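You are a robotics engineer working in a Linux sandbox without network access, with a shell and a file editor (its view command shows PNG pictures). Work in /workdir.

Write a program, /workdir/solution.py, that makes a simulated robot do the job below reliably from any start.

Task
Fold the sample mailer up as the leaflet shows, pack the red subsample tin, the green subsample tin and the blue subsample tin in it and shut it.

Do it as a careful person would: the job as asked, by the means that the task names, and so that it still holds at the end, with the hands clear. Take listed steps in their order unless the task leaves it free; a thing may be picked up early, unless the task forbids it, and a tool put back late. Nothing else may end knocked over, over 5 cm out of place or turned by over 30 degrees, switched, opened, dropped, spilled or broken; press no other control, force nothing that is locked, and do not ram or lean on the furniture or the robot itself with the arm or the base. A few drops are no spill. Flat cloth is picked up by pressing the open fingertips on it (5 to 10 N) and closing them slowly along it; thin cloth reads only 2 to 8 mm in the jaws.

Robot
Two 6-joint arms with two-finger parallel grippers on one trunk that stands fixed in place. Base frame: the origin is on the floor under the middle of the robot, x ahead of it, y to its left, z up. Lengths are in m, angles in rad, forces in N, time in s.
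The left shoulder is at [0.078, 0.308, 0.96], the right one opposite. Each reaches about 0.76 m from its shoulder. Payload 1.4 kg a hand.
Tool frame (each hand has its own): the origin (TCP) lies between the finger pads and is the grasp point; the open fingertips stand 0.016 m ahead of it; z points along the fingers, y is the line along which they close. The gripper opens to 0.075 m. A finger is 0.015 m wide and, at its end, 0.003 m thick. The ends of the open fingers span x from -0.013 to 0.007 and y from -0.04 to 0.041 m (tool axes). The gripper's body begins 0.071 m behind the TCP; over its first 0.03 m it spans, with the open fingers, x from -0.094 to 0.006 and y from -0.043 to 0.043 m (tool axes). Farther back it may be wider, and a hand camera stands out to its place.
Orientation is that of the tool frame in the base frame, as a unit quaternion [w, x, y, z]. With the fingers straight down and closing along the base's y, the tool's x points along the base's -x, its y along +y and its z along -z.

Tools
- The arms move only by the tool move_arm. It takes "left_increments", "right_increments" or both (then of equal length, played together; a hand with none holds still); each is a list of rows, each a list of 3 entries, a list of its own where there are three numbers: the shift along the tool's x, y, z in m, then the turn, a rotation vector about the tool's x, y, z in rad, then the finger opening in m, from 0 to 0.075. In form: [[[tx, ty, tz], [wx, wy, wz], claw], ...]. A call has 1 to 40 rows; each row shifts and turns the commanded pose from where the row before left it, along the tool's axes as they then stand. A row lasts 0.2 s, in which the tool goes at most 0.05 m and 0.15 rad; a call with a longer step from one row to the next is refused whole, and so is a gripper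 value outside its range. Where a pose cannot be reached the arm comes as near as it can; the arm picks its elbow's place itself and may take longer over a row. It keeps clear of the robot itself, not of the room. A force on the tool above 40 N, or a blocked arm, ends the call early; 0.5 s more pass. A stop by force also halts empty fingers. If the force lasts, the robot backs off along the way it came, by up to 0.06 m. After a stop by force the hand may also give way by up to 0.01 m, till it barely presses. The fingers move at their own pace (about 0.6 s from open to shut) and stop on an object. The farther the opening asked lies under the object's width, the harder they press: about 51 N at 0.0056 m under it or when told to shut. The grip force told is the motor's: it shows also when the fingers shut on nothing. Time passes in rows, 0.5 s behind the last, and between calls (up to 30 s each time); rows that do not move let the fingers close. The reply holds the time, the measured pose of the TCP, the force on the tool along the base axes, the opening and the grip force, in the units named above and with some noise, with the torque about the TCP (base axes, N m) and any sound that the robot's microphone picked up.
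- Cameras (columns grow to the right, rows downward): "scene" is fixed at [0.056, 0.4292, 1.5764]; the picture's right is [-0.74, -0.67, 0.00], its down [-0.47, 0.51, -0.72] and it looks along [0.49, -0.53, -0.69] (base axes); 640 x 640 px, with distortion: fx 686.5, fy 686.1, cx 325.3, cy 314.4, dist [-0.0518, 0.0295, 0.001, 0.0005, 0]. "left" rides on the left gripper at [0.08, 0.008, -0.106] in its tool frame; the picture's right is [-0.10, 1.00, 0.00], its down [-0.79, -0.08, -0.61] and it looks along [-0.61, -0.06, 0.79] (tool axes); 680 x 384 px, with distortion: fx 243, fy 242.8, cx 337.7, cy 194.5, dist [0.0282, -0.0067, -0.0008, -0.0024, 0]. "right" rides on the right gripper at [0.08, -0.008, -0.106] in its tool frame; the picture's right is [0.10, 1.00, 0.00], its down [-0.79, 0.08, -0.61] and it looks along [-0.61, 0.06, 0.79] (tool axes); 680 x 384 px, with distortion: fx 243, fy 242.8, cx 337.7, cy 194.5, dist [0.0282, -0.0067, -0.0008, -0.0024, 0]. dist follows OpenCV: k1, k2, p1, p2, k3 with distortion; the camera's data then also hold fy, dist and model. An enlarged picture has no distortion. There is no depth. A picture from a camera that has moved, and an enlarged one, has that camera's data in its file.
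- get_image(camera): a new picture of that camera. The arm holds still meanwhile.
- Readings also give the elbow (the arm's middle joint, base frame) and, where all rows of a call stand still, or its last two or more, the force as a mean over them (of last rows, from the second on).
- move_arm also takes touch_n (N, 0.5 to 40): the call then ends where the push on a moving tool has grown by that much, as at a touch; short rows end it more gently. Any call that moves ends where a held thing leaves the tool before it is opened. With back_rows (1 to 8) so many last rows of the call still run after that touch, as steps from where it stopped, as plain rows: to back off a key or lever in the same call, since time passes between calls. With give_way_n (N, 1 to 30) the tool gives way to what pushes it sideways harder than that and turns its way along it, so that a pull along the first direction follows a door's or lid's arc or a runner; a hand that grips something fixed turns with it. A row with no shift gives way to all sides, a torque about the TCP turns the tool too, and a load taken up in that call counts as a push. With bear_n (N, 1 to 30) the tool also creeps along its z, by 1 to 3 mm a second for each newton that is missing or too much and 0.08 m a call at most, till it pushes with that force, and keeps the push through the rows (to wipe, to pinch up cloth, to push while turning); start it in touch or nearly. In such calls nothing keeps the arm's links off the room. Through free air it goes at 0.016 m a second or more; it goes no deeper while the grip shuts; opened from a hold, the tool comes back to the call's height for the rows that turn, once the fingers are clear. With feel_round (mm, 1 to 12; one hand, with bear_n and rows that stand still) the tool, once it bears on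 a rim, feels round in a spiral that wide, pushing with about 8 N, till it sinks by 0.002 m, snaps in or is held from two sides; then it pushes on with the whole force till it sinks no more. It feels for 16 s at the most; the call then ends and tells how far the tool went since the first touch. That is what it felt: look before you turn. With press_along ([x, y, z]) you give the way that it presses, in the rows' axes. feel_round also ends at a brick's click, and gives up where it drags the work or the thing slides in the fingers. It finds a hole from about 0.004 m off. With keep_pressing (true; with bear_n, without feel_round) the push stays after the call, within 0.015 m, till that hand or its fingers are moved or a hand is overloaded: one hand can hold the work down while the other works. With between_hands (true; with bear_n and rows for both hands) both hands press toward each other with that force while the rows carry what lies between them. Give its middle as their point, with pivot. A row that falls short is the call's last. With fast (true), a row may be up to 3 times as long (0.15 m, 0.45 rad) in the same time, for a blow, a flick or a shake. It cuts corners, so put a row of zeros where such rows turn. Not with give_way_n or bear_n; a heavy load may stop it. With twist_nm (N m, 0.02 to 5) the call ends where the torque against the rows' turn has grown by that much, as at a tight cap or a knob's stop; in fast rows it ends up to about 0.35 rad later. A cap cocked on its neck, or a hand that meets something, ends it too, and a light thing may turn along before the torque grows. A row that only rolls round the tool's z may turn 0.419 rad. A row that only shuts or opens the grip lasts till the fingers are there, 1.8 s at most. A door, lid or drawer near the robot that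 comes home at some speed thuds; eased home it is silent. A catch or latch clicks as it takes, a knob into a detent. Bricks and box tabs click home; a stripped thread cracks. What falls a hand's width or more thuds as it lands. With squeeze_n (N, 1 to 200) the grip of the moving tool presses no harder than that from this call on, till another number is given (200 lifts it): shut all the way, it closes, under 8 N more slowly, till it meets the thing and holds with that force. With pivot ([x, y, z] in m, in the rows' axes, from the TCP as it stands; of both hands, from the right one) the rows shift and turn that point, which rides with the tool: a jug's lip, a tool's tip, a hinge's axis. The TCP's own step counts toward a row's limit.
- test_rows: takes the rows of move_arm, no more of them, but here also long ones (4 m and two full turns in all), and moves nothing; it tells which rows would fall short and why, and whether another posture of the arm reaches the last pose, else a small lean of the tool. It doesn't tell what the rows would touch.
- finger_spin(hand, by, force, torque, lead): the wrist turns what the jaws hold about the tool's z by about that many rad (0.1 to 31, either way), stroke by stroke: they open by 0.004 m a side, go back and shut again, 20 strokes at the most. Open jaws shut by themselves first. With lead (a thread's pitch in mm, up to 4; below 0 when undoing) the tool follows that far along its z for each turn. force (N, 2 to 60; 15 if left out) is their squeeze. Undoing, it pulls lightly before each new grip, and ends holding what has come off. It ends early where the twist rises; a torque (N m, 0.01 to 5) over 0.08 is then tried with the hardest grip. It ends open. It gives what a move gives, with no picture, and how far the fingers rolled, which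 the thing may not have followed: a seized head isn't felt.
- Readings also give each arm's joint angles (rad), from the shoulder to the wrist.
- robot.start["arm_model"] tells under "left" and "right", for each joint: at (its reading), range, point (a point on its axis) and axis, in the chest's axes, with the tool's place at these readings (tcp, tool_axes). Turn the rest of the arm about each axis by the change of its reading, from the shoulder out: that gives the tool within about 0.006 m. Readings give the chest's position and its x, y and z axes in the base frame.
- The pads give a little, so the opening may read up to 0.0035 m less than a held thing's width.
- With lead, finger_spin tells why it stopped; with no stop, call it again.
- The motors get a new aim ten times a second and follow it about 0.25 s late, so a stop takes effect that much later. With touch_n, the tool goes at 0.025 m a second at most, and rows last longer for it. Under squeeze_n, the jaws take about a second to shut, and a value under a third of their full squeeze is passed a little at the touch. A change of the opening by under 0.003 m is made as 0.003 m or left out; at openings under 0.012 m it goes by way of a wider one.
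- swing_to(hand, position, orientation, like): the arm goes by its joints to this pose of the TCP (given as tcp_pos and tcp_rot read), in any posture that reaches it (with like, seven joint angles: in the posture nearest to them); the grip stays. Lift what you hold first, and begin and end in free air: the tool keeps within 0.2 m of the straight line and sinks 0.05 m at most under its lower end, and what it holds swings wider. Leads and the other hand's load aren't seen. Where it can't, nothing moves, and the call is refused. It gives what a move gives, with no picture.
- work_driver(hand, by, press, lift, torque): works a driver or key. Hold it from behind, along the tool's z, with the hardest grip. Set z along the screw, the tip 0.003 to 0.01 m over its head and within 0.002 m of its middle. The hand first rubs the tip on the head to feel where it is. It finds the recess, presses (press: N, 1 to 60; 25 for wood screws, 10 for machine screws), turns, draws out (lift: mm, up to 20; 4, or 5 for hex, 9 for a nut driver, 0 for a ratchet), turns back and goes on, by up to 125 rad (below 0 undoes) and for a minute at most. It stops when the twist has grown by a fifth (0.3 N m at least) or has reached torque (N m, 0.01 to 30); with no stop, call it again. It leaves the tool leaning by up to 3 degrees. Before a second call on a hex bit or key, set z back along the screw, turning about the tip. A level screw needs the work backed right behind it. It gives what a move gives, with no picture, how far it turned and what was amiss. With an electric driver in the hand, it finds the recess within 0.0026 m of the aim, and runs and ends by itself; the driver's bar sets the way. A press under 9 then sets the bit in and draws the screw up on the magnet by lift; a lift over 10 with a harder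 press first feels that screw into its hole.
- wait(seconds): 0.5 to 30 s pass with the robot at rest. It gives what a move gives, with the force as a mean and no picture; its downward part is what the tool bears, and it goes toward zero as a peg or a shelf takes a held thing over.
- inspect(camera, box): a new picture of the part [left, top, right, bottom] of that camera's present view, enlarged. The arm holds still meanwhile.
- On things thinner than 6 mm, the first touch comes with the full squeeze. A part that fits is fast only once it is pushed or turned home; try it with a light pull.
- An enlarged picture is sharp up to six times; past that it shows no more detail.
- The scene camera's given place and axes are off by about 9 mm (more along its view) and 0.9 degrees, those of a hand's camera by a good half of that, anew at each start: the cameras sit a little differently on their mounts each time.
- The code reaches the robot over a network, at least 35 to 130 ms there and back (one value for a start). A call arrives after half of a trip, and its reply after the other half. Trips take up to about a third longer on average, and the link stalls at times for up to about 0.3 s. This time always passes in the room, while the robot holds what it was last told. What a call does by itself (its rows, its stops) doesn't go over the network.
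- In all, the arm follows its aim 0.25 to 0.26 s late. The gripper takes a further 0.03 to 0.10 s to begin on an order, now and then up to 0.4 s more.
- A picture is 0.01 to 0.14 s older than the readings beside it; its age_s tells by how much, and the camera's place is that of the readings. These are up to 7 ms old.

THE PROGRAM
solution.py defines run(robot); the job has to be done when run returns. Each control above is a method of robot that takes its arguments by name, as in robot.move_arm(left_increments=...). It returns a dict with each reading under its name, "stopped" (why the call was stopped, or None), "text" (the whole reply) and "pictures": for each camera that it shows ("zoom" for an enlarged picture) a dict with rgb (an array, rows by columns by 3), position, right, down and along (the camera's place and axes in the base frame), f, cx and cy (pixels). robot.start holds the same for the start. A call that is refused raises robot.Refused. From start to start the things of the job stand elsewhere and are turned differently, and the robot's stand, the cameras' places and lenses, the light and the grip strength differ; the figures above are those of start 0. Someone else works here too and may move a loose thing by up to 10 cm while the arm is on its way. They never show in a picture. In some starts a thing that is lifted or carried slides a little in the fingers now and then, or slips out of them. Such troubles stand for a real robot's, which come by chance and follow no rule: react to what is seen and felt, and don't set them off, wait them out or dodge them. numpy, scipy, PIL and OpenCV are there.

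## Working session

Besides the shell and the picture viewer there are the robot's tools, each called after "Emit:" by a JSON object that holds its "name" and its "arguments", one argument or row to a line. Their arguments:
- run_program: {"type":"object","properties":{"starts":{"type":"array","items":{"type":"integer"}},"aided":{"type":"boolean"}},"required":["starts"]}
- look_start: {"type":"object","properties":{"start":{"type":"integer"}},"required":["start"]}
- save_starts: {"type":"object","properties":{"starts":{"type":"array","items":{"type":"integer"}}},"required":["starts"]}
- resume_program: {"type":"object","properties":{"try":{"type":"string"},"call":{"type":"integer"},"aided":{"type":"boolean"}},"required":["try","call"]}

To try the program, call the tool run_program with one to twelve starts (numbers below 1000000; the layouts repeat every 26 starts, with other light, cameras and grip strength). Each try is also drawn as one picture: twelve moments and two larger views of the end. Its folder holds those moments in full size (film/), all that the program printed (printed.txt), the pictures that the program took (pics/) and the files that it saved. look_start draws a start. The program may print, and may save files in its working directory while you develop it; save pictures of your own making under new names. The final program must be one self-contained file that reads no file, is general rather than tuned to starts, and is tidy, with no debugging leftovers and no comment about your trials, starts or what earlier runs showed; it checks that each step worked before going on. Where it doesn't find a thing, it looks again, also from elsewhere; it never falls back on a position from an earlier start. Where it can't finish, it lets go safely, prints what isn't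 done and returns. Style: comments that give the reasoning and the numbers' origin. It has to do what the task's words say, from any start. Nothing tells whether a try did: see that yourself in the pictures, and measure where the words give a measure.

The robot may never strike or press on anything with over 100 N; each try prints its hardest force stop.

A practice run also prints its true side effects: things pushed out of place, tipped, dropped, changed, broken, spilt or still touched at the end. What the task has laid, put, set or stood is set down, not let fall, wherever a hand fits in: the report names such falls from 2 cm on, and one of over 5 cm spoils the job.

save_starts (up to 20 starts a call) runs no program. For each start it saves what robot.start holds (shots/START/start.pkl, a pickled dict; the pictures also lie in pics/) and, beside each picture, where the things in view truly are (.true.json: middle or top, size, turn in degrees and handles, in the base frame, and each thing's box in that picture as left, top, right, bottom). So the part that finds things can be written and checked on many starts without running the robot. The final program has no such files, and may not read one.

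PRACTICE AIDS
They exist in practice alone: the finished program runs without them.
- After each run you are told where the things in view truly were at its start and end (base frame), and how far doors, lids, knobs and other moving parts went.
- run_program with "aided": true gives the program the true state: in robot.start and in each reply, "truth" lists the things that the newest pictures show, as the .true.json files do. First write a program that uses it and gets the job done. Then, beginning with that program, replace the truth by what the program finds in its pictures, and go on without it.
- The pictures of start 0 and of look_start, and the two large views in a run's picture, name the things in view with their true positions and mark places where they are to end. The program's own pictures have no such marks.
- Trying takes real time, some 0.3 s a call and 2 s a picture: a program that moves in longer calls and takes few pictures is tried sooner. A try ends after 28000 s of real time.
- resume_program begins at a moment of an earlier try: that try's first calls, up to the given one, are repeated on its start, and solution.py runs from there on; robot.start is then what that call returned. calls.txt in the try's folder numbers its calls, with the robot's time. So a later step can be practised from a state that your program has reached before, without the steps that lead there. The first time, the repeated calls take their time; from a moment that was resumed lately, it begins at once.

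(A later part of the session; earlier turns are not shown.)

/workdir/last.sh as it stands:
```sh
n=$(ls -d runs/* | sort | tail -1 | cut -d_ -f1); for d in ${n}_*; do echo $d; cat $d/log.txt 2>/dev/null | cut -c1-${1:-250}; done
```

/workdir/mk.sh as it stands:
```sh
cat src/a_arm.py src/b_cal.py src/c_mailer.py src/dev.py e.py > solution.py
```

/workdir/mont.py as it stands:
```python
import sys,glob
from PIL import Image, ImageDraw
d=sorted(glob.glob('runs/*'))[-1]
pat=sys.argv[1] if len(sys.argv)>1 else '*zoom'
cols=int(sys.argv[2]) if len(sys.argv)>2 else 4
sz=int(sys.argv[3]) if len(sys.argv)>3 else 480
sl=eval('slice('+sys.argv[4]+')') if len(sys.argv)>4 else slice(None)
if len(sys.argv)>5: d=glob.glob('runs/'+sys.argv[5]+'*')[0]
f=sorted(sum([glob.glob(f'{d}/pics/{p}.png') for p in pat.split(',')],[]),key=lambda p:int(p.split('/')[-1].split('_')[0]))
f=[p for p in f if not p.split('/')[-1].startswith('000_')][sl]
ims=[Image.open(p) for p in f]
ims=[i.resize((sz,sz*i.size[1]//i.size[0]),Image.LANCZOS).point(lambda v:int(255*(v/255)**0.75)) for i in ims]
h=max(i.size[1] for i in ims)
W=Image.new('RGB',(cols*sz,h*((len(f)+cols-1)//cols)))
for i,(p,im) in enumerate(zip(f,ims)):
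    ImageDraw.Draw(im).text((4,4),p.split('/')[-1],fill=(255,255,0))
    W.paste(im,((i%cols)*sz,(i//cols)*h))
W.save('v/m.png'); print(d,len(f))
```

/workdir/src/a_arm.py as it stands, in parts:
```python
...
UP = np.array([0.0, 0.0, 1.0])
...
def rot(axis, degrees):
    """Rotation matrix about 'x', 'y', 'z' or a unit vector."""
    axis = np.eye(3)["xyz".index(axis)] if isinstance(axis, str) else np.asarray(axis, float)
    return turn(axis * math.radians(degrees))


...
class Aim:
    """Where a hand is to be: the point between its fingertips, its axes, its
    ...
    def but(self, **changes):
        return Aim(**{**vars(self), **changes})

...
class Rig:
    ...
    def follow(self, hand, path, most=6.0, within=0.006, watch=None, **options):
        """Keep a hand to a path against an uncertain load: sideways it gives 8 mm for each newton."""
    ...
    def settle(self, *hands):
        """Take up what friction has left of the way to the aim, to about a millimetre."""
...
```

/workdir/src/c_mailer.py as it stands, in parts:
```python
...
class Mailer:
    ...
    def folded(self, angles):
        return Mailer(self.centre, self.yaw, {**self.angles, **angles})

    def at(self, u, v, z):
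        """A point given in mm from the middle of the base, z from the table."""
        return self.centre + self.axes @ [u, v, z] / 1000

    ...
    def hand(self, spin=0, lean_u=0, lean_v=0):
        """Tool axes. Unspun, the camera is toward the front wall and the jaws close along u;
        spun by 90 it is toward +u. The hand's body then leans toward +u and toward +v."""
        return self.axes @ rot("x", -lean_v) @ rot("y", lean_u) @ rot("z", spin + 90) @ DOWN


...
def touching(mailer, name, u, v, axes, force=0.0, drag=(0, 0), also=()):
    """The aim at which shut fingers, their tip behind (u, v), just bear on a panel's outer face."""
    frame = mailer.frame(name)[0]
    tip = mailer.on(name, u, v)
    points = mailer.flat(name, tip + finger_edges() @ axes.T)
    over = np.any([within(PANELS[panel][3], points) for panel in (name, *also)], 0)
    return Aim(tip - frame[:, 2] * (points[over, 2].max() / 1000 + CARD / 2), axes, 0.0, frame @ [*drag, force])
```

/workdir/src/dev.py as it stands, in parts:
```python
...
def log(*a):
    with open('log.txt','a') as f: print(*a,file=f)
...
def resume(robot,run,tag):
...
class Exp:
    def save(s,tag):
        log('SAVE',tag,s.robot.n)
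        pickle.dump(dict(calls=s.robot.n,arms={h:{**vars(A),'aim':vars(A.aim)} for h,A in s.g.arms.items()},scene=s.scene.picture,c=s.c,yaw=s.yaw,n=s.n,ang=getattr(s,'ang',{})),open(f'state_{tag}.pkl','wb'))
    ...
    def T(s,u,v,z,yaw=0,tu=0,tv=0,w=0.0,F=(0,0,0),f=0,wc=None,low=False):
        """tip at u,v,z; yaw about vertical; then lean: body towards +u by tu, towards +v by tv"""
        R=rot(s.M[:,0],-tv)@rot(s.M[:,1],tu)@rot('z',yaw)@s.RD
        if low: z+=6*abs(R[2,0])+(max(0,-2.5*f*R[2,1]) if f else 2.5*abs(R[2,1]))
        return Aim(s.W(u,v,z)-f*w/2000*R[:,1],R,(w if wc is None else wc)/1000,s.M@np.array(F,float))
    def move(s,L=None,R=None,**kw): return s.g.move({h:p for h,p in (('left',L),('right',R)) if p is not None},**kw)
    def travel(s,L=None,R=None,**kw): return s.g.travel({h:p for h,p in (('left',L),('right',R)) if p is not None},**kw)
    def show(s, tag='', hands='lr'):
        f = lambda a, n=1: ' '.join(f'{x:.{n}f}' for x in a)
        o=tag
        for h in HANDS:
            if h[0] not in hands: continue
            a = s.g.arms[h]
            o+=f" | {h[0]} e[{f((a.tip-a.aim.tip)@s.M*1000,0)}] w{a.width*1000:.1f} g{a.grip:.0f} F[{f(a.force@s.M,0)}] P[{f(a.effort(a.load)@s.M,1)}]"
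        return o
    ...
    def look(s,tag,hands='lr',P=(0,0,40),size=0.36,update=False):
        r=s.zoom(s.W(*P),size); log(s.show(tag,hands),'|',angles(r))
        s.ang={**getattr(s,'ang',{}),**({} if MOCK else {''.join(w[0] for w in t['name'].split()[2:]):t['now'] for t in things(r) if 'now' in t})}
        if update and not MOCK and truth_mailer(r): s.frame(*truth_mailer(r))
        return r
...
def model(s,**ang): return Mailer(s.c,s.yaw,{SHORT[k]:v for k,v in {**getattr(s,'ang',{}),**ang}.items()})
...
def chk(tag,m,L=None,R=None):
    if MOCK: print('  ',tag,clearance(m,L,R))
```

View /workdir/v/m.png

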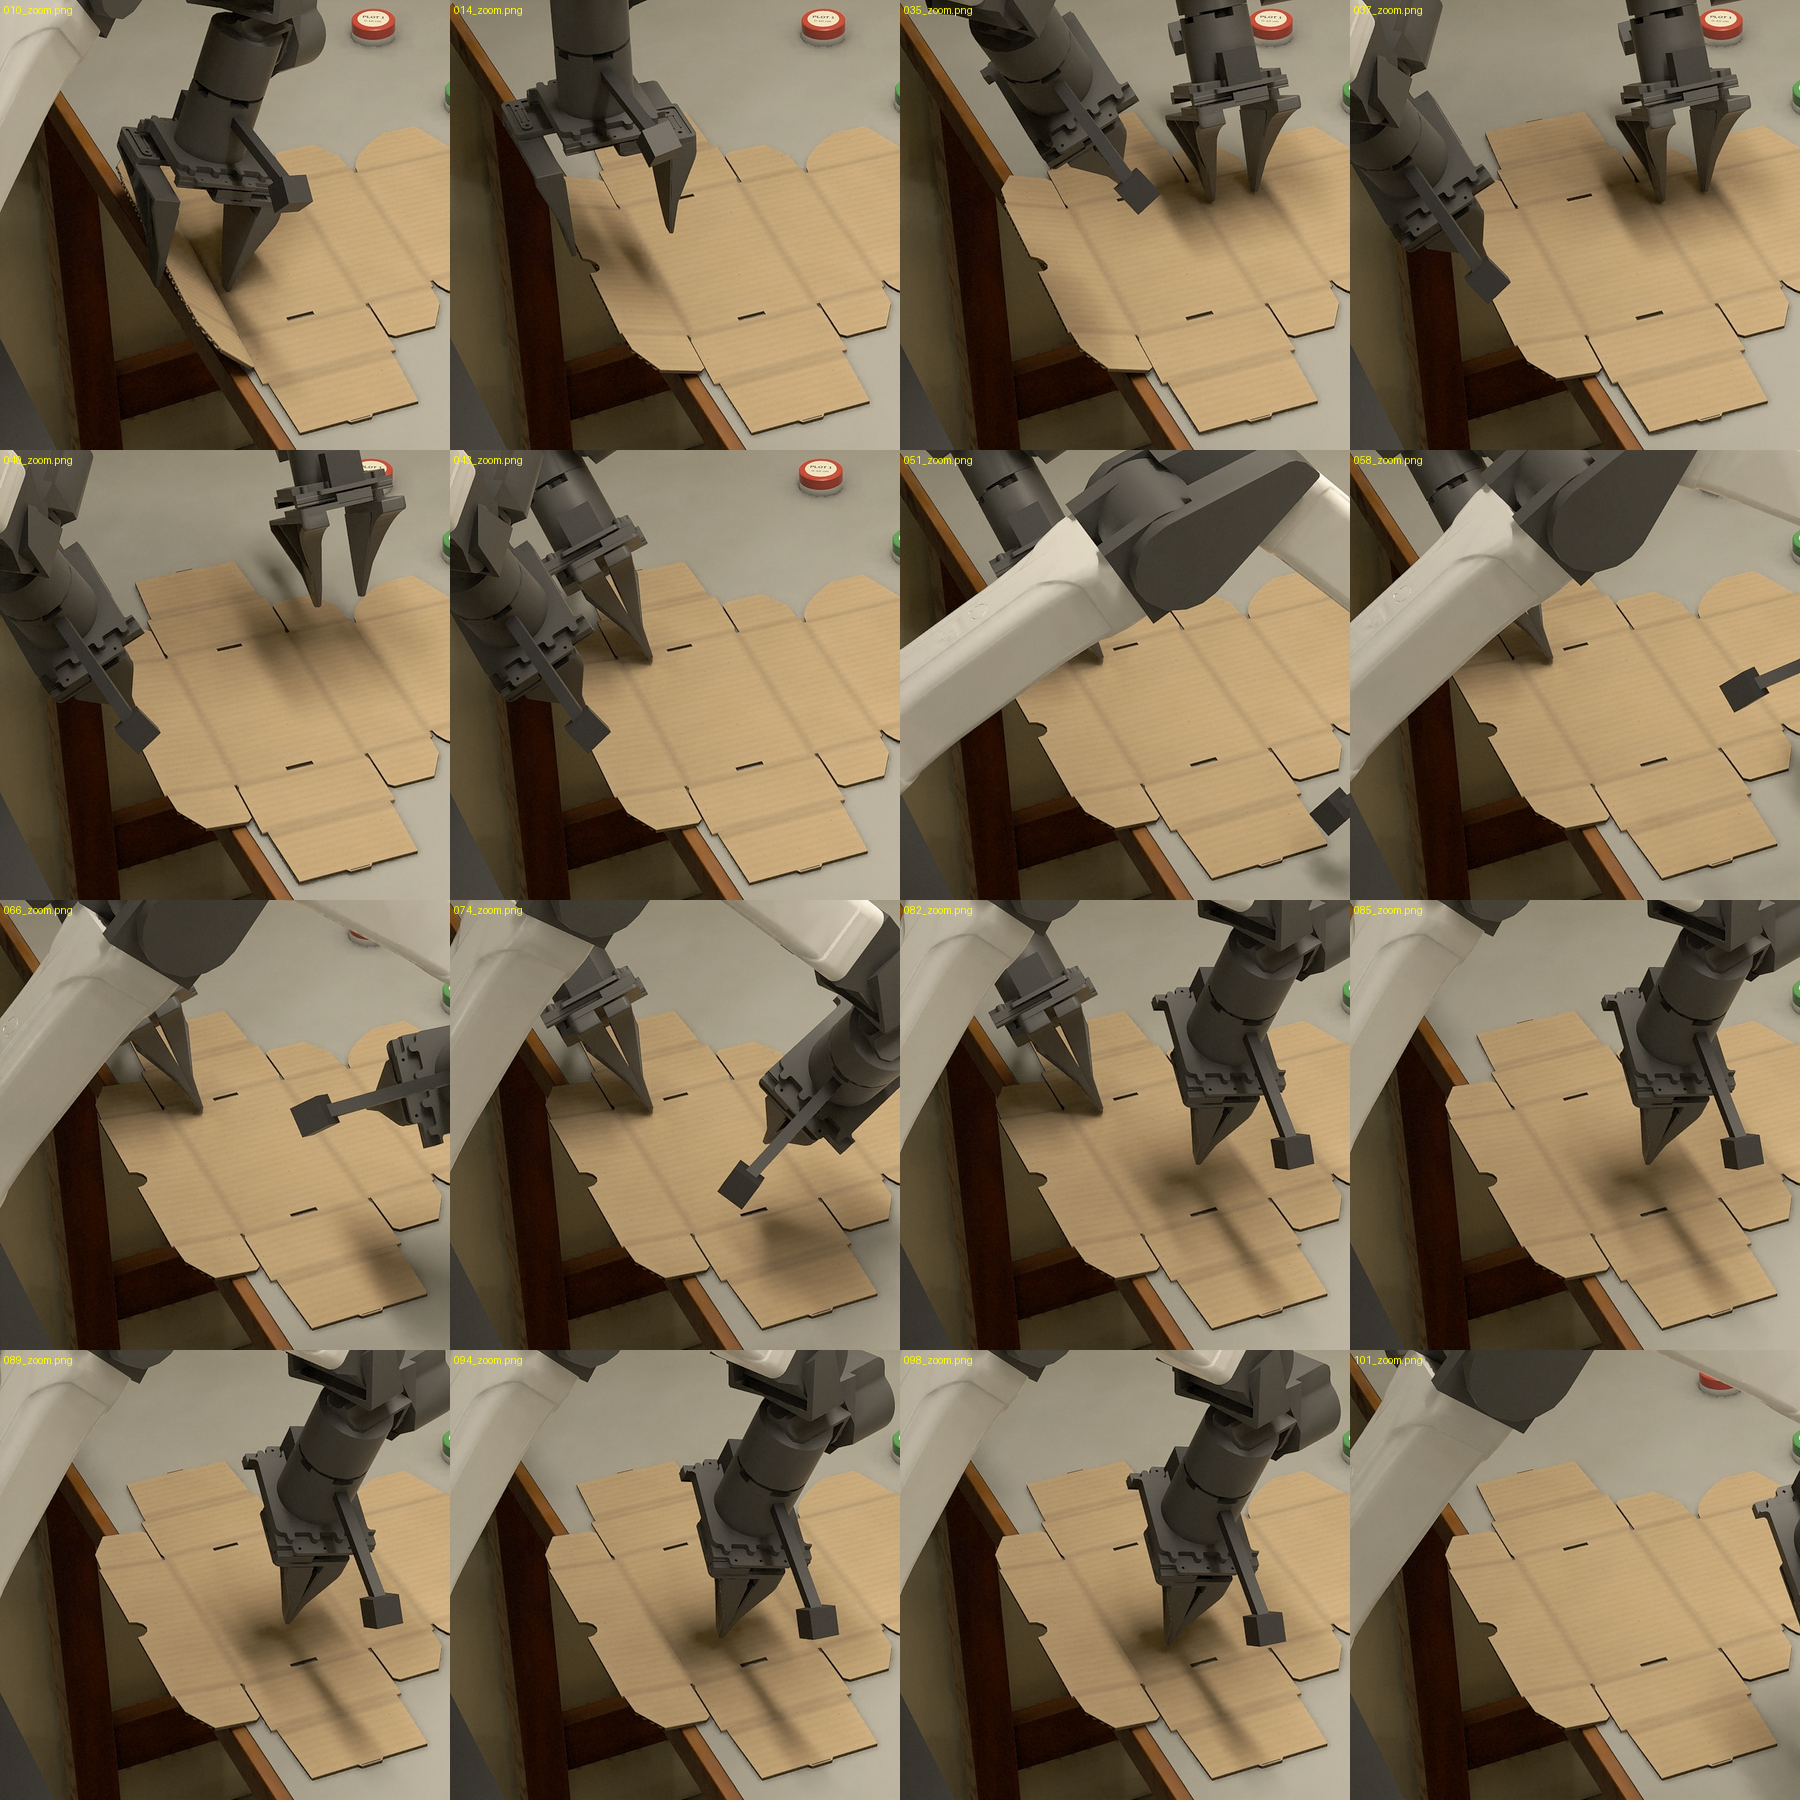

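```bash
cd /workdir && cat > e.py <<'E'
def run(robot):
    x=resume(robot,'033','a'); T=x.T; g=x.g
    m=x.model(); ax=m.hand(0,56,-20)
    S=lambda z,F=0:T(-35,-90,z,-90,-20,0,0,(0,0,-F),low=True)
    w0=Aim(m.at(100,163,12),ax,0); out=w0.but(tip=m.at(150,158,12))
    x.move(R=T(180,20,70,60,20,0)); x.travel(L=S(50),R=out.but(tip=out.tip+UP*0.06)); x.move(L=S(20),R=out); x.move(L=S(2.8,3),step=0.005); x.look('seesaw')
    chk('w0',m,None,w0)
    x.move(R=w0,step=0.01); g.settle('right'); x.look('under')
    H=lambda z,F=0,u=-50,v=-15:T(u,v,z,-90,-30,-20,0,(0,0,-F),low=True)
    x.move(L=[S(2.8),S(35)],step=0.008); x.look('dropped',update=False)
    x.move(L=[H(40)]); x.move(L=[H(2.8,3),H(2.8,20)],R=w0.but(push=m.axes@[-1.5,0,2]),step=0.005); x.look('held',update=True); x.save('c')
    m=x.model()
    def W(th,F=1.3,u=100,r=112,ax=ax): return touching(m.folded({'back':th}),'right wing' if u>82 else 'lid' if r>58 else 'back',u,51.5+r,ax,F*112/r,(-0.5,0),also=('lid','right wing','back','right back ear'))
    path=[(t,W(t,ax=m.hand(0,56,l))) for t,l in ((28,-20),(36,-20),(45,-15),(60,-8),(75,0),(90,0))]+[(100,W(100,u=90,r=100,ax=m.hand(0,50,0))),(108,W(108,u=75,r=75,ax=m.hand(30,45,0))),(115,W(115,u=55,r=50,ax=m.hand(70,35,5))),(120,W(120,u=45,r=48,ax=m.hand(90,25,10)))]
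    for t,a in path:
        chk(t,m.folded({'back':t}),H(2.8),a); g.follow('right',[a],step=0.012)
        if t in (45,90,108,120): x.look(f'{t}')
    x.save('d')
    x.move(L=[H(2.8),H(8),T(-130,-60,40,-90,-45,-20),T(-200,-80,80,-90,-30,-10)]); x.look('gone')
    for t in (128,136,143,150):
        g.follow('right',[W(t,max(1.3,1.3+(t-133)*0.2),u=45,r=48,ax=m.hand(90,25,10))],step=0.006,most=12,within=0.003)
        if t>140: x.look(f'{t}')
    x.move(R=[W(t,0,u=45,r=48,ax=m.hand(90,25,10)) for t in (135,120,105)]+[T(60,80,60,90,35,10),T(200,90,80,90,35,0)],step=0.015); x.look('rest',update=True); x.save('e')
E
sh mk.sh; python3 mock.py 14
```

```text
   w0 
   28 L.tip/base 0, R.fing/right wing 0, R.body/right wing 4
   36 L.tip/base 0, R.fing/right wing 0, R.body/right wing 3
   45 L.tip/base 0, R.fing/right wing 0, R.body/right wing 3
   60 L.tip/base 0, R.fing/right wing 1
   75 L.tip/base 0, R.fing/right wing 0
   90 L.tip/base 0, R.tip/right wing 0, R.fing/right wing 0
   100 L.tip/base 0, R.tip/right wing 0, R.fing/right wing 2
   108 L.tip/base 0, R.tip/lid 0, R.fing/right wing 4, R.body/right wing 2
   115 L.tip/base 0, L.body/lid 3, L.body/tuck 2, L.body/left wing 6, R.tip/back 0, R.body/lid X3, R.body/right wing X3
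   120 L.tip/base 0, L.body/lid X10, L.body/tuck X10, L.body/left wing X4, L.wrist/lid 0, L.wrist/tuck X2, L.wrist/left wing 4, R.tip/back 0, R.body/lid 4, LR body 22
14 ok 42 56
```

```bash
cd /workdir && sed -i 's/u=-50,v=-15:T(u,v,z,-90,-30,-20/u=-65,v=-25:T(u,v,z,-90,-38,-30/; s/H(2.8,20)/H(2.8,25)/' e.py; sh mk.sh; python3 mock.py 14 | tail -3
```

```text
   115 L.tip/base 0, R.tip/back 0, R.body/lid X3, R.body/right wing X3
   120 L.tip/base 0, R.tip/back 0, R.body/lid 4
14 ok 42 57
```

Emit:
{"name": "resume_program", "arguments": {
  "try": "033_start14",
  "call": 11,
  "aided": true
}}

```text
start 14: the program ran to its end; ended at 74 s after 49 calls; force stops 0; side effects: none; picture: runs/034_start14/film.png
truly, at the start (base frame, m): sample mailer middle [0.415, -0.036, 0.741], turned -94.0 degrees; subsample tin middle [0.647, 0.247, 0.749], turned -32.0 degrees; sample mailer inside top [0.419, -0.037, 0.743], turned -94.0 degrees; subsample tin middle [0.669, 0.095, 0.749], turned 157.0 degrees; subsample tin middle [0.541, -0.316, 0.749], turned -140.0 degrees; sample mailer right front ear middle [0.329, -0.143, 0.741], turned to -0.0 degrees (shut 90.0, open 0.0); sample mailer right wall top middle [0.405, -0.191, 0.741], turned to -0.0 degrees (shut 90.0, open 0.0); sample mailer right outer wall middle [0.407, -0.158, 0.741], turned to -0.0 degrees (shut 90.0, open 0.0); sample mailer right inner wall middle [0.402, -0.222, 0.741], turned to -0.0 degrees (shut 90.0, open 0.0); sample mailer right back ear middle [0.486, -0.154, 0.741], turned to 0.0 degrees (shut 90.0, open 0.0); sample mailer front wall middle [0.335, -0.031, 0.741], turned to -0.0 degrees (shut 90.0, open 0.0); sample mailer back wall middle [0.496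, -0.042, 0.741], turned to -0.0 degrees (shut 90.0, open 0.0); sample mailer right lid wing middle [0.568, -0.15, 0.741], turned to 0.0 degrees (shut 90.0, open 0.0); sample mailer left front ear middle [0.344, 0.081, 0.741], turned to -0.0 degrees (shut 90.0, open 0.0); sample mailer lid middle [0.574, -0.047, 0.741], turned to -0.0 degrees (shut 90.0, open 0.0); sample mailer left outer wall middle [0.423, 0.086, 0.741], turned to -0.0 degrees (shut 90.0, open 0.0)
truly, at the end (base frame, m): sample mailer middle [0.436, -0.039, 0.742], turned -87.0 degrees; subsample tin middle [0.647, 0.247, 0.749], turned -32.0 degrees; sample mailer inside top [0.44, -0.039, 0.743], turned -87.0 degrees; subsample tin middle [0.669, 0.095, 0.749], turned 157.0 degrees; subsample tin middle [0.541, -0.316, 0.749], turned -140.0 degrees; sample mailer right inner wall middle [0.446, -0.225, 0.742], turned to 0.1 degrees (shut 90.0, open 0.0); sample mailer left inner wall middle [0.426, 0.147, 0.743], turned to 0.1 degrees (shut 90.0, open 0.0); sample mailer right wall top middle [0.444, -0.194, 0.742], turned to 0.1 degrees (shut 90.0, open 0.0); sample mailer left front ear middle [0.352, 0.069, 0.75], turned to 0.3 degrees (shut 90.0, open 0.0); sample mailer left wall top middle [0.427, 0.116, 0.742], turned to 0.1 degrees (shut 90.0, open 0.0); sample mailer right back ear middle [0.521, -0.147, 0.742], turned to -0.0 degrees (shut 90.0, open 0.0); sample mailer right outer wall middle [0.443, -0.161, 0.742], turned to 0.0 degrees (shut 90.0, open 0.0); sample mailer left outer wall middle [0.429, 0.083, 0.742], turned to 0.6 degrees (shut 90.0, open 0.0); sample mailer right lid wing middle [0.601, -0.133, 0.743], turned to 5.0 degrees (shut 90.0, open 0.0); sample mailer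 right front ear middle [0.364, -0.155, 0.75], turned to -0.0 degrees (shut 90.0, open 0.0); sample mailer left back ear middle [0.509, 0.078, 0.742], turned to 1.0 degrees (shut 90.0, open 0.0)
truly, parts that move: sample mailer right front ear turns from 90 (shut) to 0 (open) degrees: -0 at the start, -0 to -0 on the way, -0 at the end; sample mailer right wall top turns from 90 (shut) to 0 (open) degrees: -0 at the start, -0 to 0.1 on the way, 0.1 at the end; sample mailer right outer wall turns from 90 (shut) to 0 (open) degrees: -0 at the start, -0.2 to 0.1 on the way, 0 at the end; sample mailer right inner wall turns from 90 (shut) to 0 (open) degrees: -0 at the start, -0 to 0.1 on the way, 0.1 at the end; sample mailer right back ear turns from 90 (shut) to 0 (open) degrees: 0 at the start, 0 to 0 on the way, -0 at the end; sample mailer front wall turns from 90 (shut) to 0 (open) degrees: -0 at the start, -0 to 46.7 on the way, 18.4 at the end; sample mailer back wall turns from 90 (shut) to 0 (open) degrees: -0 at the start, -0.1 to 7.2 on the way, 0.1 at the end; sample mailer right lid wing turns from 90 (shut) to 0 (open) degrees: 0 at the start, 0 to 18.7 on the way, 5 at the end
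```

```bash
cd /workdir && sh last.sh; python3 mont.py '*zoom' 4 400
```

```text
runs/034_start14
seesaw | l e[2 -6 -1] w0.0 g38 F[1 0 7] P[-0.0 -0.0 -3.0] | r e[-0 1 -7] w0.0 g40 F[1 -6 1] P[0.0 0.0 0.0] | M[414, -36, 755] -94 t14 fw=12
under | l e[2 -6 -2] w0.0 g38 F[1 -1 6] P[-0.0 -0.0 -3.0] | r e[0 -1 0] w0.0 g40 F[2 5 -2] P[0.0 0.0 0.0] | M[414, -36, 756] -94 t15 fw=12
dropped | l e[2 -0 1] w0.0 g38 F[1 -0 -4] P[0.0 0.0 0.0] | r e[0 0 -0] w0.0 g39 F[0 5 -1] P[0.0 0.0 0.0] | M[414, -36, 755] -94 t15 fw=15
STOPPED stopped in row 17 (left hand): the arm was blocked (hand on something outside); the commanded pose is now the measured one
held | l e[0 0 0] w0.0 g38 F[-3 -0 7] P[0.3 0.5 -25.5] | r e[0 0 0] w0.0 g39 F[1 0 -1] P[-1.5 -0.0 2.0] | M[419, -37, 750] -93 t6 bw=7 fw=15 l=5 low=3 rlw=15
SAVE c 23
45 | l e[6 5 7] w0.0 g38 F[-3 -1 8] P[0.4 0.4 -25.5] | r e[-2 1 5] w0.0 g39 F[0 -1 -4] P[1.3 0.4 0.8] | M[422, -41, 769] -94 t19 bw=5 fw=18 l=3 lfe=6 low=8 rlw=16
90 | l e[4 2 -0] w0.0 g38 F[-2 0 3] P[0.4 0.4 -25.5] | r e[1 -0 -1] w0.0 g39 F[2 8 -2] P[0.5 2.1 0.4] | M[436, -39, 741] -87 t0 fw=18
108 | l e[4 2 -0] w0.0 g38 F[-0 -0 4] P[0.4 0.4 -25.5] | r e[1 -4 -2] w0.0 g39 F[-0 8 -1] P[0.1 1.2 0.0] | M[436, -39, 741] -87 t0 fw=18
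120 | l e[4 2 -0] w0.0 g38 F[-1 -0 3] P[0.4 0.4 -25.5] | r e[-1 -5 -2] w0.0 g39 F[3 -8 1] P[3.2 -7.3 -0.9] | M[436, -39, 741] -87 t0 fw=18
SAVE d 42
gone | l e[5 5 -3] w0.0 g38 F[1 -0 -3] P[0.0 0.0 0.0] | r e[-1 -4 -2] w0.0 g39 F[2 -7 0] P[3.2 -7.3 -0.9] | M[436, -39, 742] -87 t0 fw=18
143 | l e[-1 -6 -6] w0.0 g38 F[2 1 -2] P[0.0 0.0 0.0] | r e[5 -17 -8] w0.0 g39 F[-0 5 0] P[-3.8 6.6 -3.4] | M[436, -39, 742] -87 t0 fw=18
150 | l e[-1 -5 -6] w0.0 g38 F[1 1 -3] P[0.0 0.0 0.0] | r e[4 -21 -8] w0.0 g40 F[0 2 2] P[-3.4 6.0 -7.4] | M[436, -39, 742] -87 t0 fw=18
rest | l e[-1 -5 -6] w0.0 g38 F[1 1 -3] P[0.0 0.0 0.0] | r e[3 3 -1] w0.0 g40 F[0 9 -1] P[0.0 0.0 0.0] | M[436, -39, 742] -87 t0 rlw=5
SAVE e 60
runs/034_start14 13
```

View /workdir/v/m.png

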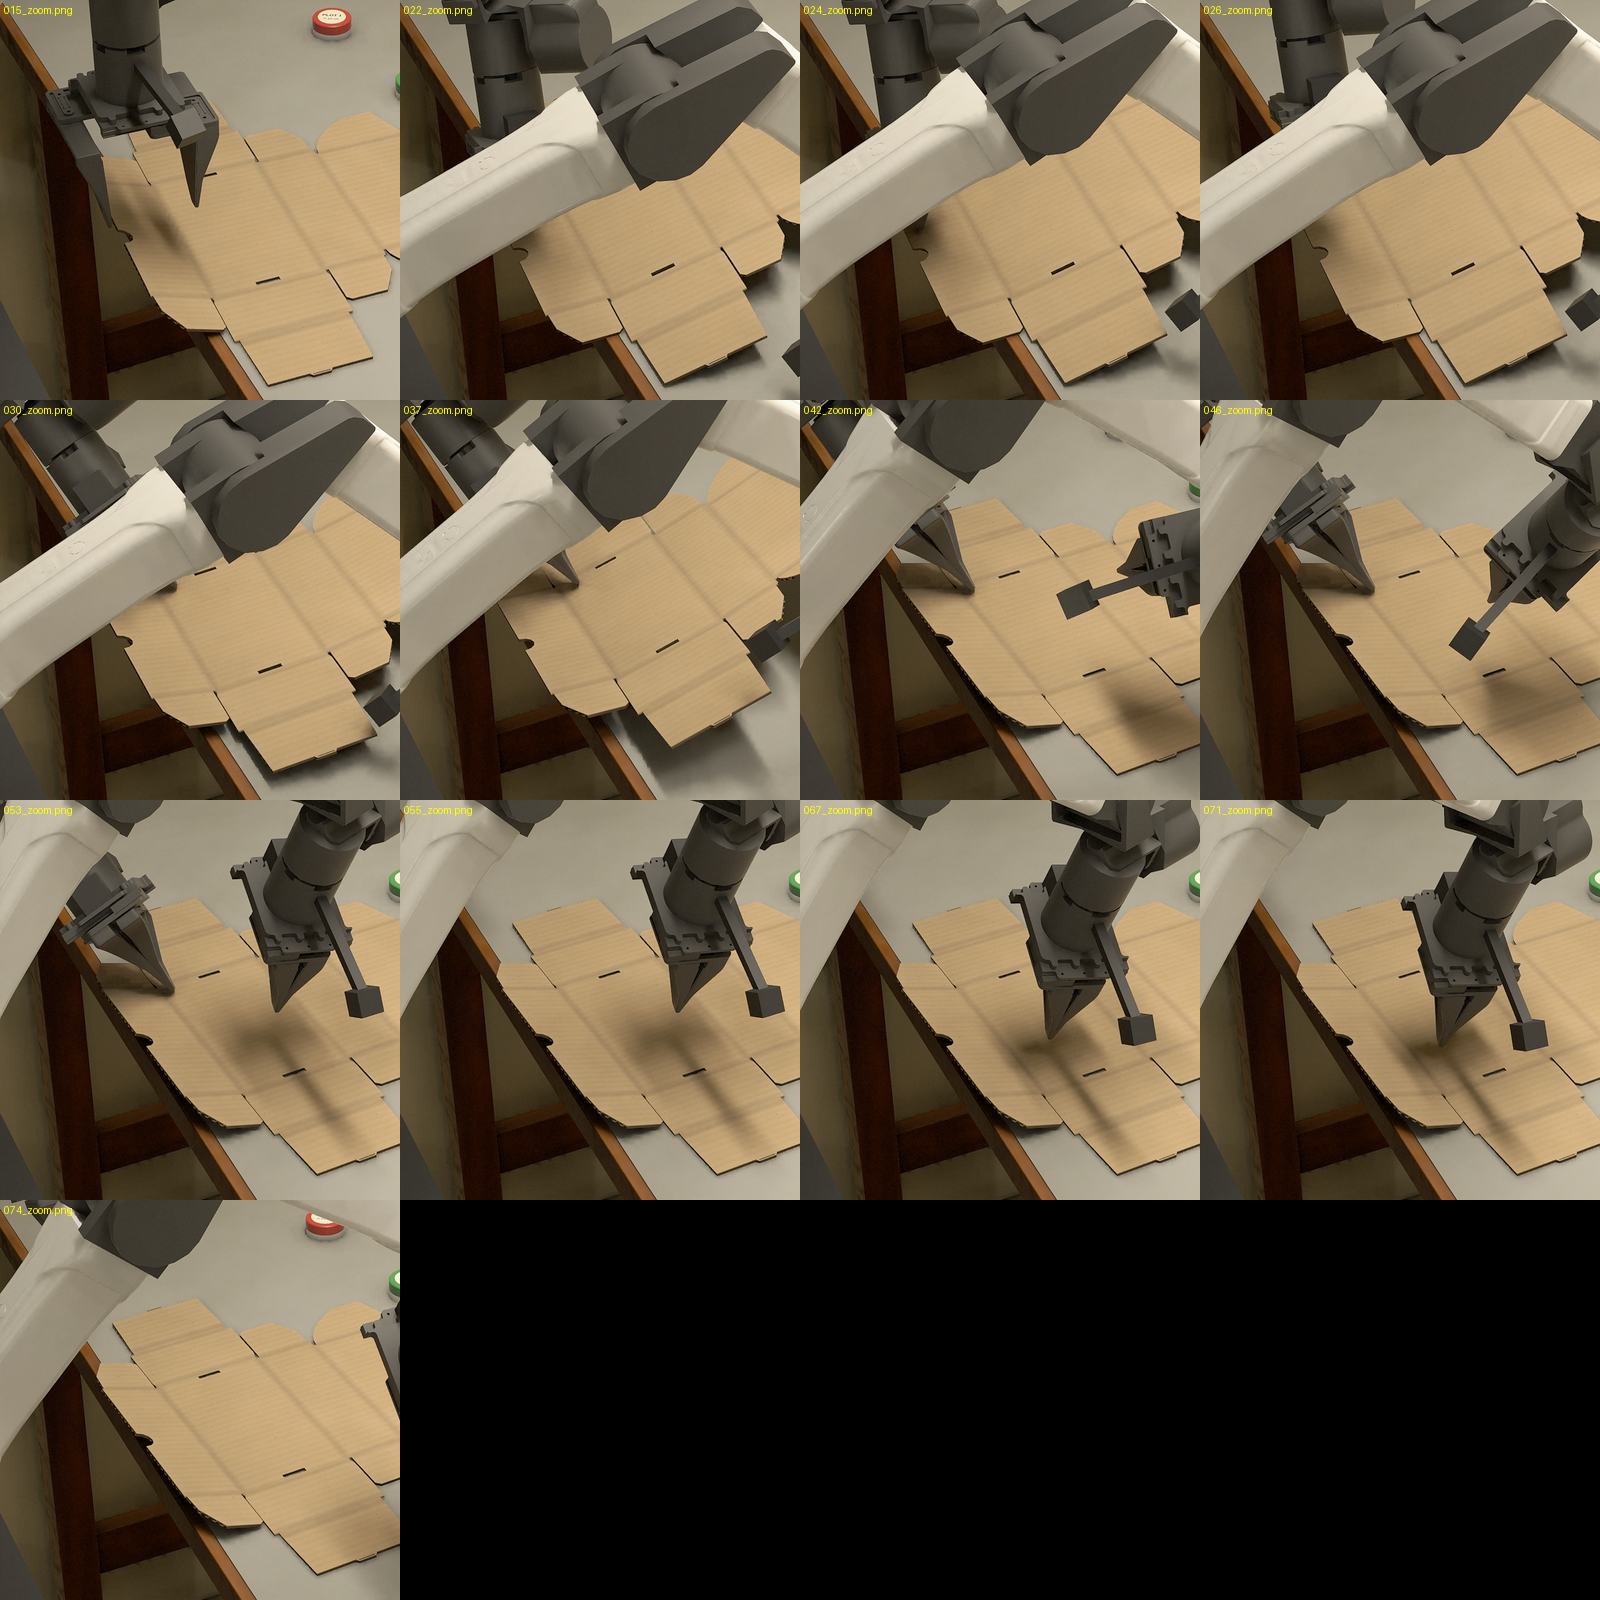

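```bash
cd /workdir && cat > e.py <<'E'
def run(robot):
    x=resume(robot,'033','a'); T=x.T; g=x.g
    m=x.model(); ax=m.hand(0,56,-25)
    S=lambda z,F=0:T(-35,-90,z,-90,-8,-10,0,(0,0,-F),low=True)
    w0=Aim(m.at(92,160,14),ax,0); out=w0.but(tip=m.at(150,155,14))
    x.move(R=T(180,20,70,60,20,0)); x.travel(L=S(50),R=out.but(tip=out.tip+UP*0.06)); x.move(L=S(20),R=out); x.move(L=S(2.8,3),step=0.005)
    x.move(R=w0,step=0.01); g.settle('right')
    H=lambda z,F=0,u=-35,v=-20:T(u,v,z,-90,-8,-30,0,(0,0.17*F,-F),low=True)
    x.move(L=[S(2.8),S(35)],step=0.008)
    x.move(L=[H(40)]); x.move(L=[H(2.8,3),H(2.8,20)],R=w0.but(push=m.axes@[-1.0,0,1.5]),step=0.005); x.look('held',update=True); x.save('c')
    m=x.model()
    def W(th,F=1.3,u=92,r=110,ax=ax,wing=0,drag=0): return touching(m.folded({'back':th,'right wing':wing}),'lid' if r>58 else 'back',u,51.5+r,ax,F*112/r,(-0.5,-drag),also=('back','right back ear'))
    path=[(t,W(t,F,ax=m.hand(0,56,l))) for t,l,F in ((14,-25,2),(22,-25,2),(30,-25,1.3),(38,-20,1.3),(48,-15,1.3),(60,-8,1.3),(75,0,1.3),(90,0,1.3))]+[(100,W(100,u=85,r=100,ax=m.hand(0,50,0))),(108,W(108,u=70,r=75,ax=m.hand(30,45,5))),(115,W(115,u=55,r=52,ax=m.hand(70,30,12))),(122,W(122,u=40,r=48,ax=m.hand(90,20,12),drag=2.5))]
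    for t,a in path:
        chk(t,m.folded({'back':t}),H(2.8),a); g.follow('right',[a],step=0.012,most=3)
        if t in (22,48,90,108,122): x.look(f'{t}')
    x.save('d')
    x.move(L=[H(2.8),H(8),T(-130,-60,20,-90,-20,-35),T(-200,-90,50,-90,-20,-30)]); x.look('gone')
    for t in (129,136,143,150):
        g.follow('right',[W(t,max(1.3,1.3+(t-133)*0.2),u=40,r=48,ax=m.hand(90,20,12),drag=2.5)],step=0.006,most=8,within=0.004)
        if t>140: x.look(f'{t}')
    x.move(R=[W(t,0,u=40,r=48,ax=m.hand(90,20,12)) for t in (135,120,105)]+[T(60,80,60,90,35,10),T(200,90,80,90,35,0)],step=0.015); x.look('rest',update=True); x.save('e')
E
sh mk.sh; python3 mock.py 14 | tail -7
```

```text
Traceback (most recent call last):
  File "/workdir/mock.py", line 36, in <module>
    try: G['run'](m); print(n,'ok',m.n,round(m.t))
         ~~~~~~~~^^^
  File "solution.py", line 796, in run
    path=[(t,W(t,F,ax=m.hand(0,56,l))) for t,l,F in ((14,-25,2),(22,-25,2),(30,-25,1.3),(38,-20,1.3),(48,-15,1.3),(60,-8,1.3),(75,0,1.3),(90,0,1.3))]+[(100,W(100,u=85,r=100,ax=m.hand(0,50,0))),(108,W(108,u=70,r=75,ax=m.hand(30,45,5))),(115,W(115,u=55,r=52,ax=m.hand(70,30,12))),(122,W(122,u=40,r=48,ax=m.hand(90,20,12),drag=2.5))]
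             ~^^^^^^^^^^^^^^^^^^^^^^^
  File "solution.py", line 795, in W
    def W(th,F=1.3,u=92,r=110,ax=ax,wing=0,drag=0): return touching(m.folded({'back':th,'right wing':wing}),'lid' if r>58 else 'back',u,51.5+r,ax,F*112/r,(-0.5,-drag),also=('back','right back ear'))
                                                           ~~~~~~~~^^^^^^^^^^^^^^^^^^^^^^^^^^^^^^^^^^^^^^^^^^^^^^^^^^^^^^^^^^^^^^^^^^^^^^^^^^^^^^^^^^^^^^^^^^^^^^^^^^^^^^^^^^^^^^^^^^^^^^^^^^^^^^^^^^^
  File "solution.py", line 648, in touching
    return Aim(tip - frame[:, 2] * (points[over, 2].max() / 1000 + CARD / 2), axes, 0.0, frame @ [*drag, force])
                                    ~~~~~~~~~~~~~~~~~~~^^
ValueError: zero-size array to reduction operation maximum which has no identity
```

Emit:
{"name": "resume_program", "arguments": {
  "try": "033_start14",
  "call": 11,
  "aided": true
}}

```text
start 14: the program crashed; ended at 39 s after 11 calls; force stops 0; side effects: mailer is still touched; picture: runs/035_start14/film.png
truly, at the start (base frame, m): sample mailer middle [0.415, -0.036, 0.741], turned -94.0 degrees; subsample tin middle [0.647, 0.247, 0.749], turned -32.0 degrees; sample mailer inside top [0.419, -0.037, 0.743], turned -94.0 degrees; subsample tin middle [0.669, 0.095, 0.749], turned 157.0 degrees; subsample tin middle [0.541, -0.316, 0.749], turned -140.0 degrees; sample mailer right front ear middle [0.329, -0.143, 0.741], turned to -0.0 degrees (shut 90.0, open 0.0); sample mailer right wall top middle [0.405, -0.191, 0.741], turned to -0.0 degrees (shut 90.0, open 0.0); sample mailer right outer wall middle [0.407, -0.158, 0.741], turned to -0.0 degrees (shut 90.0, open 0.0); sample mailer right inner wall middle [0.402, -0.222, 0.741], turned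 to -0.0 degrees (shut 90.0, open 0.0); sample mailer right back ear middle [0.486, -0.154, 0.741], turned to 0.0 degrees (shut 90.0, open 0.0); sample mailer front wall middle [0.335, -0.031, 0.741], turned to -0.0 degrees (shut 90.0, open 0.0); sample mailer back wall middle [0.496, -0.042, 0.741], turned to -0.0 degrees (shut 90.0, open 0.0); sample mailer right lid wing middle [0.568, -0.15, 0.741], turned to 0.0 degrees (shut 90.0, open 0.0); sample mailer left front ear middle [0.344, 0.081, 0.741], turned to -0.0 degrees (shut 90.0, open 0.0); sample mailer lid middle [0.574, -0.047, 0.741], turned to -0.0 degrees (shut 90.0, open 0.0); sample mailer left outer wall middle [0.423, 0.086, 0.741], turned to -0.0 degrees (shut 90.0, open 0.0)
truly, at the end (base frame, m): sample mailer middle [0.413, -0.011, 0.741], turned -87.0 degrees; subsample tin middle [0.647, 0.247, 0.749], turned -32.0 degrees; sample mailer inside top [0.417, -0.011, 0.743], turned -87.0 degrees; subsample tin middle [0.669, 0.095, 0.749], turned 157.0 degrees; subsample tin middle [0.541, -0.316, 0.749], turned -140.0 degrees; sample mailer right lid wing middle [0.578, -0.106, 0.742], turned to 1.2 degrees (shut 90.0, open 0.0); sample mailer front wall middle [0.334, -0.015, 0.749], turned to 14.9 degrees (shut 90.0, open 0.0); sample mailer right back ear middle [0.498, -0.119, 0.742], turned to 0.0 degrees (shut 90.0, open 0.0); sample mailer left front ear middle [0.33, 0.097, 0.749], turned to 0.1 degrees (shut 90.0, open 0.0); sample mailer left outer wall middle [0.407, 0.111, 0.742], turned to 0.5 degrees (shut 90.0, open 0.0); sample mailer back wall middle [0.494, -0.007, 0.741], turned to 0.0 degrees (shut 90.0, open 0.0); sample mailer left wall top middle [0.405, 0.144, 0.742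], turned to -0.0 degrees (shut 90.0, open 0.0); sample mailer left back ear middle [0.487, 0.105, 0.741], turned to 0.0 degrees (shut 90.0, open 0.0); sample mailer right front ear middle [0.341, -0.127, 0.749], turned to 0.0 degrees (shut 90.0, open 0.0); sample mailer lid middle [0.573, -0.003, 0.742], turned to 0.0 degrees (shut 90.0, open 0.0); sample mailer right outer wall middle [0.42, -0.133, 0.742], turned to 0.1 degrees (shut 90.0, open 0.0)
truly, parts that move: sample mailer right front ear turns from 90 (shut) to 0 (open) degrees: -0 at the start, -0 to -0 on the way, 0 at the end; sample mailer right wall top turns from 90 (shut) to 0 (open) degrees: -0 at the start, -0 to -0 on the way, -0 at the end; sample mailer right outer wall turns from 90 (shut) to 0 (open) degrees: -0 at the start, -0.5 to 0.2 on the way, 0.1 at the end; sample mailer right inner wall turns from 90 (shut) to 0 (open) degrees: -0 at the start, -0 to -0 on the way, -0 at the end; sample mailer right back ear turns from 90 (shut) to 0 (open) degrees: 0 at the start, 0 to 0 on the way, 0 at the end; sample mailer front wall turns from 90 (shut) to 0 (open) degrees: -0 at the start, -0 to 19.1 on the way, 14.9 at the end; sample mailer back wall turns from 90 (shut) to 0 (open) degrees: -0 at the start, -0.2 to -0 on the way, 0 at the end; sample mailer right lid wing turns from 90 (shut) to 0 (open) degrees: 0 at the start, 0 to 1.2 on the way, 1.2 at the end
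Traceback (most recent call last):
  File "solution.py", line 796, in run
    path=[(t,W(t,F,ax=m.hand(0,56,l))) for t,l,F in ((14,-25,2),(22,-25,2),(30,-25,1.3),(38,-20,1.3),(48,-15,1.3),(60,-8,1.3),(75,0,1.3),(90,0,1.3))]+[(100,W(100,u=85,r=100,ax=m.hand(0,50,0))),(108,W(108,u=70,r=75,ax=m.hand(30,45,5))),(115,W(115,u=55,r=52,ax=m.hand(70,30,12))),(122,W(122,u=40,r=48,ax=m.hand(90,20,12),drag=2.5))]
             ~^^^^^^^^^^^^^^^^^^^^^^^
  File "solution.py", line 795, in W
    def W(th,F=1.3,u=92,r=110,ax=ax,wing=0,drag=0): return touching(m.folded({'back':th,'right wing':wing}),'lid' if r>58 else 'back',u,51.5+r,ax,F*112/r,(-0.5,-drag),also=('back','right back ear'))
                                                           ~~~~~~~~^^^^^^^^^^^^^^^^^^^^^^^^^^^^^^^^^^^^^^^^^^^^^^^^^^^^^^^^^^^^^^^^^^^^^^^^^^^^^^^^^^^^^^^^^^^^^^^^^^^^^^^^^^^^^^^^^^^^^^^^^^^^^^^^^^^
  File "solution.py", line 648, in touching
    return Aim(tip - frame[:, 2] * (points[over, 2].max() / 1000 + CARD / 2), axes, 0.0, frame @ [*drag, force])
                                    ~~~~~~~~~~~~~~~~~~~^^
ValueError: zero-size array to reduction operation maximum which has no identity
```

```bash
cd /workdir && sh last.sh; python3 mont.py '*zoom' 5 360 1,None
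```

```text
runs/035_start14
held | l e[-4 -7 -3] w0.0 g38 F[-0 -5 24] P[0.0 3.4 -20.0] | r e[-6 0 8] w0.0 g39 F[1 0 -2] P[-1.0 0.0 1.5] | M[413, -11, 741] -87 t0 fw=15
SAVE c 22
runs/035_start14 1
```

View /workdir/v/m.png

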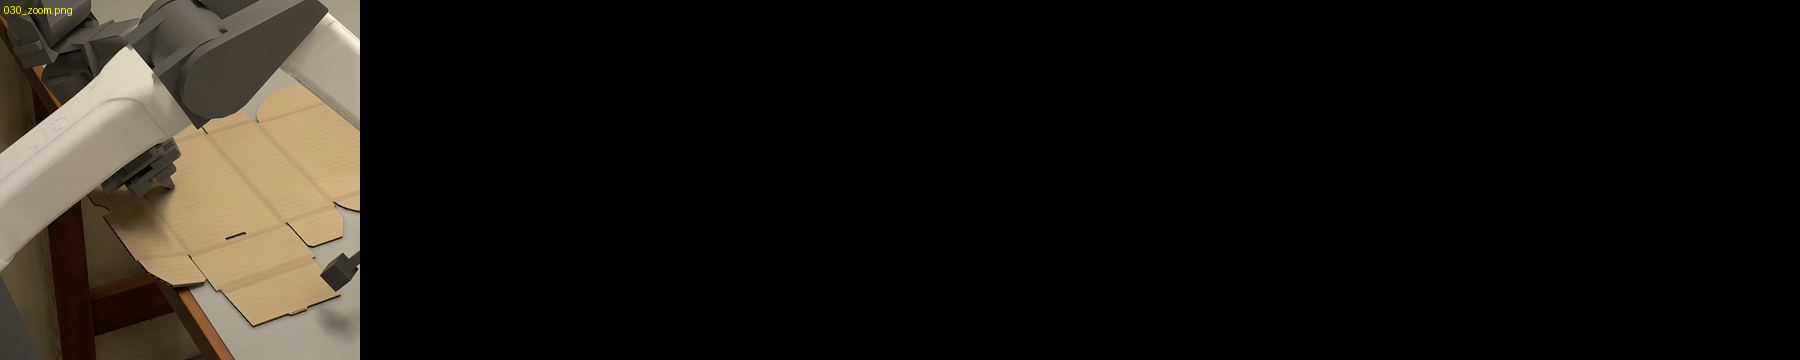

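```bash
cd /workdir && cat > e.py <<'E'
def pry(x,hand,heel,way,opening,spin,end,squeeze,down=20,start=-2.5,tag=''):
    g=x.g; A=g.arms[hand]; m=x.model(); way=m.axes@np.array([*way,0.0]); hinge=np.cross(way,UP); base=m.hand(spin)
    f=np.sign(base[:,1]@way)
    def Q(lean,F=0,z=2.8,gap=opening-8,wc=None):
        R=rot(hinge,lean)@base; z+=2.5*max(0,math.sin(math.radians(lean)))
        return Aim(m.at(*heel,z)+f*gap/2000*R[:,1],R,(gap if wc is None else wc)/1000,-F*UP)
    g.travel({hand:Q(start,0,50,opening)}); g.move({hand:Q(start,0,12,opening)}); g.settle(hand)
    g.move({hand:[Q(start,0,2.8,opening),Q(start,down,2.8,opening)]},step=0.005)
    g.move({hand:Q(start,down,wc=0)},hold=5,squeeze_n=squeeze); log(x.show(tag+' sq',hand[0]))
    g.move({hand:Q(end,down,wc=0,gap=opening-12)},swing=0.05); x.look('crack',hand[0])
    w=A.width*1000
    g.move({hand:Q(end,down,wc=opening,gap=opening-12)},hold=3,squeeze_n=200); g.move({hand:[Q(end,0,3,opening),Q(end,0,40,opening),Q(0,0,110,opening)]}); x.look('re',hand[0],update=True)
def run(robot):
    x=Exp(robot); sq={2:12,15:16,4:20,14:14}[x.n]
    pry(x,'right',(35,-43),(0,-1),75,90,22,sq,tag='front')
    pry(x,'right',(144,-25),(1,0),75,0,25,sq,tag='top')
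    pry(x,'right',(108,43),(0,1),70,90,30,sq,tag='back')
E
sh mk.sh; python3 mock.py 2,15,4
```

```text
2 ok 24 51
15 ok 24 52
4 ok 24 52
```

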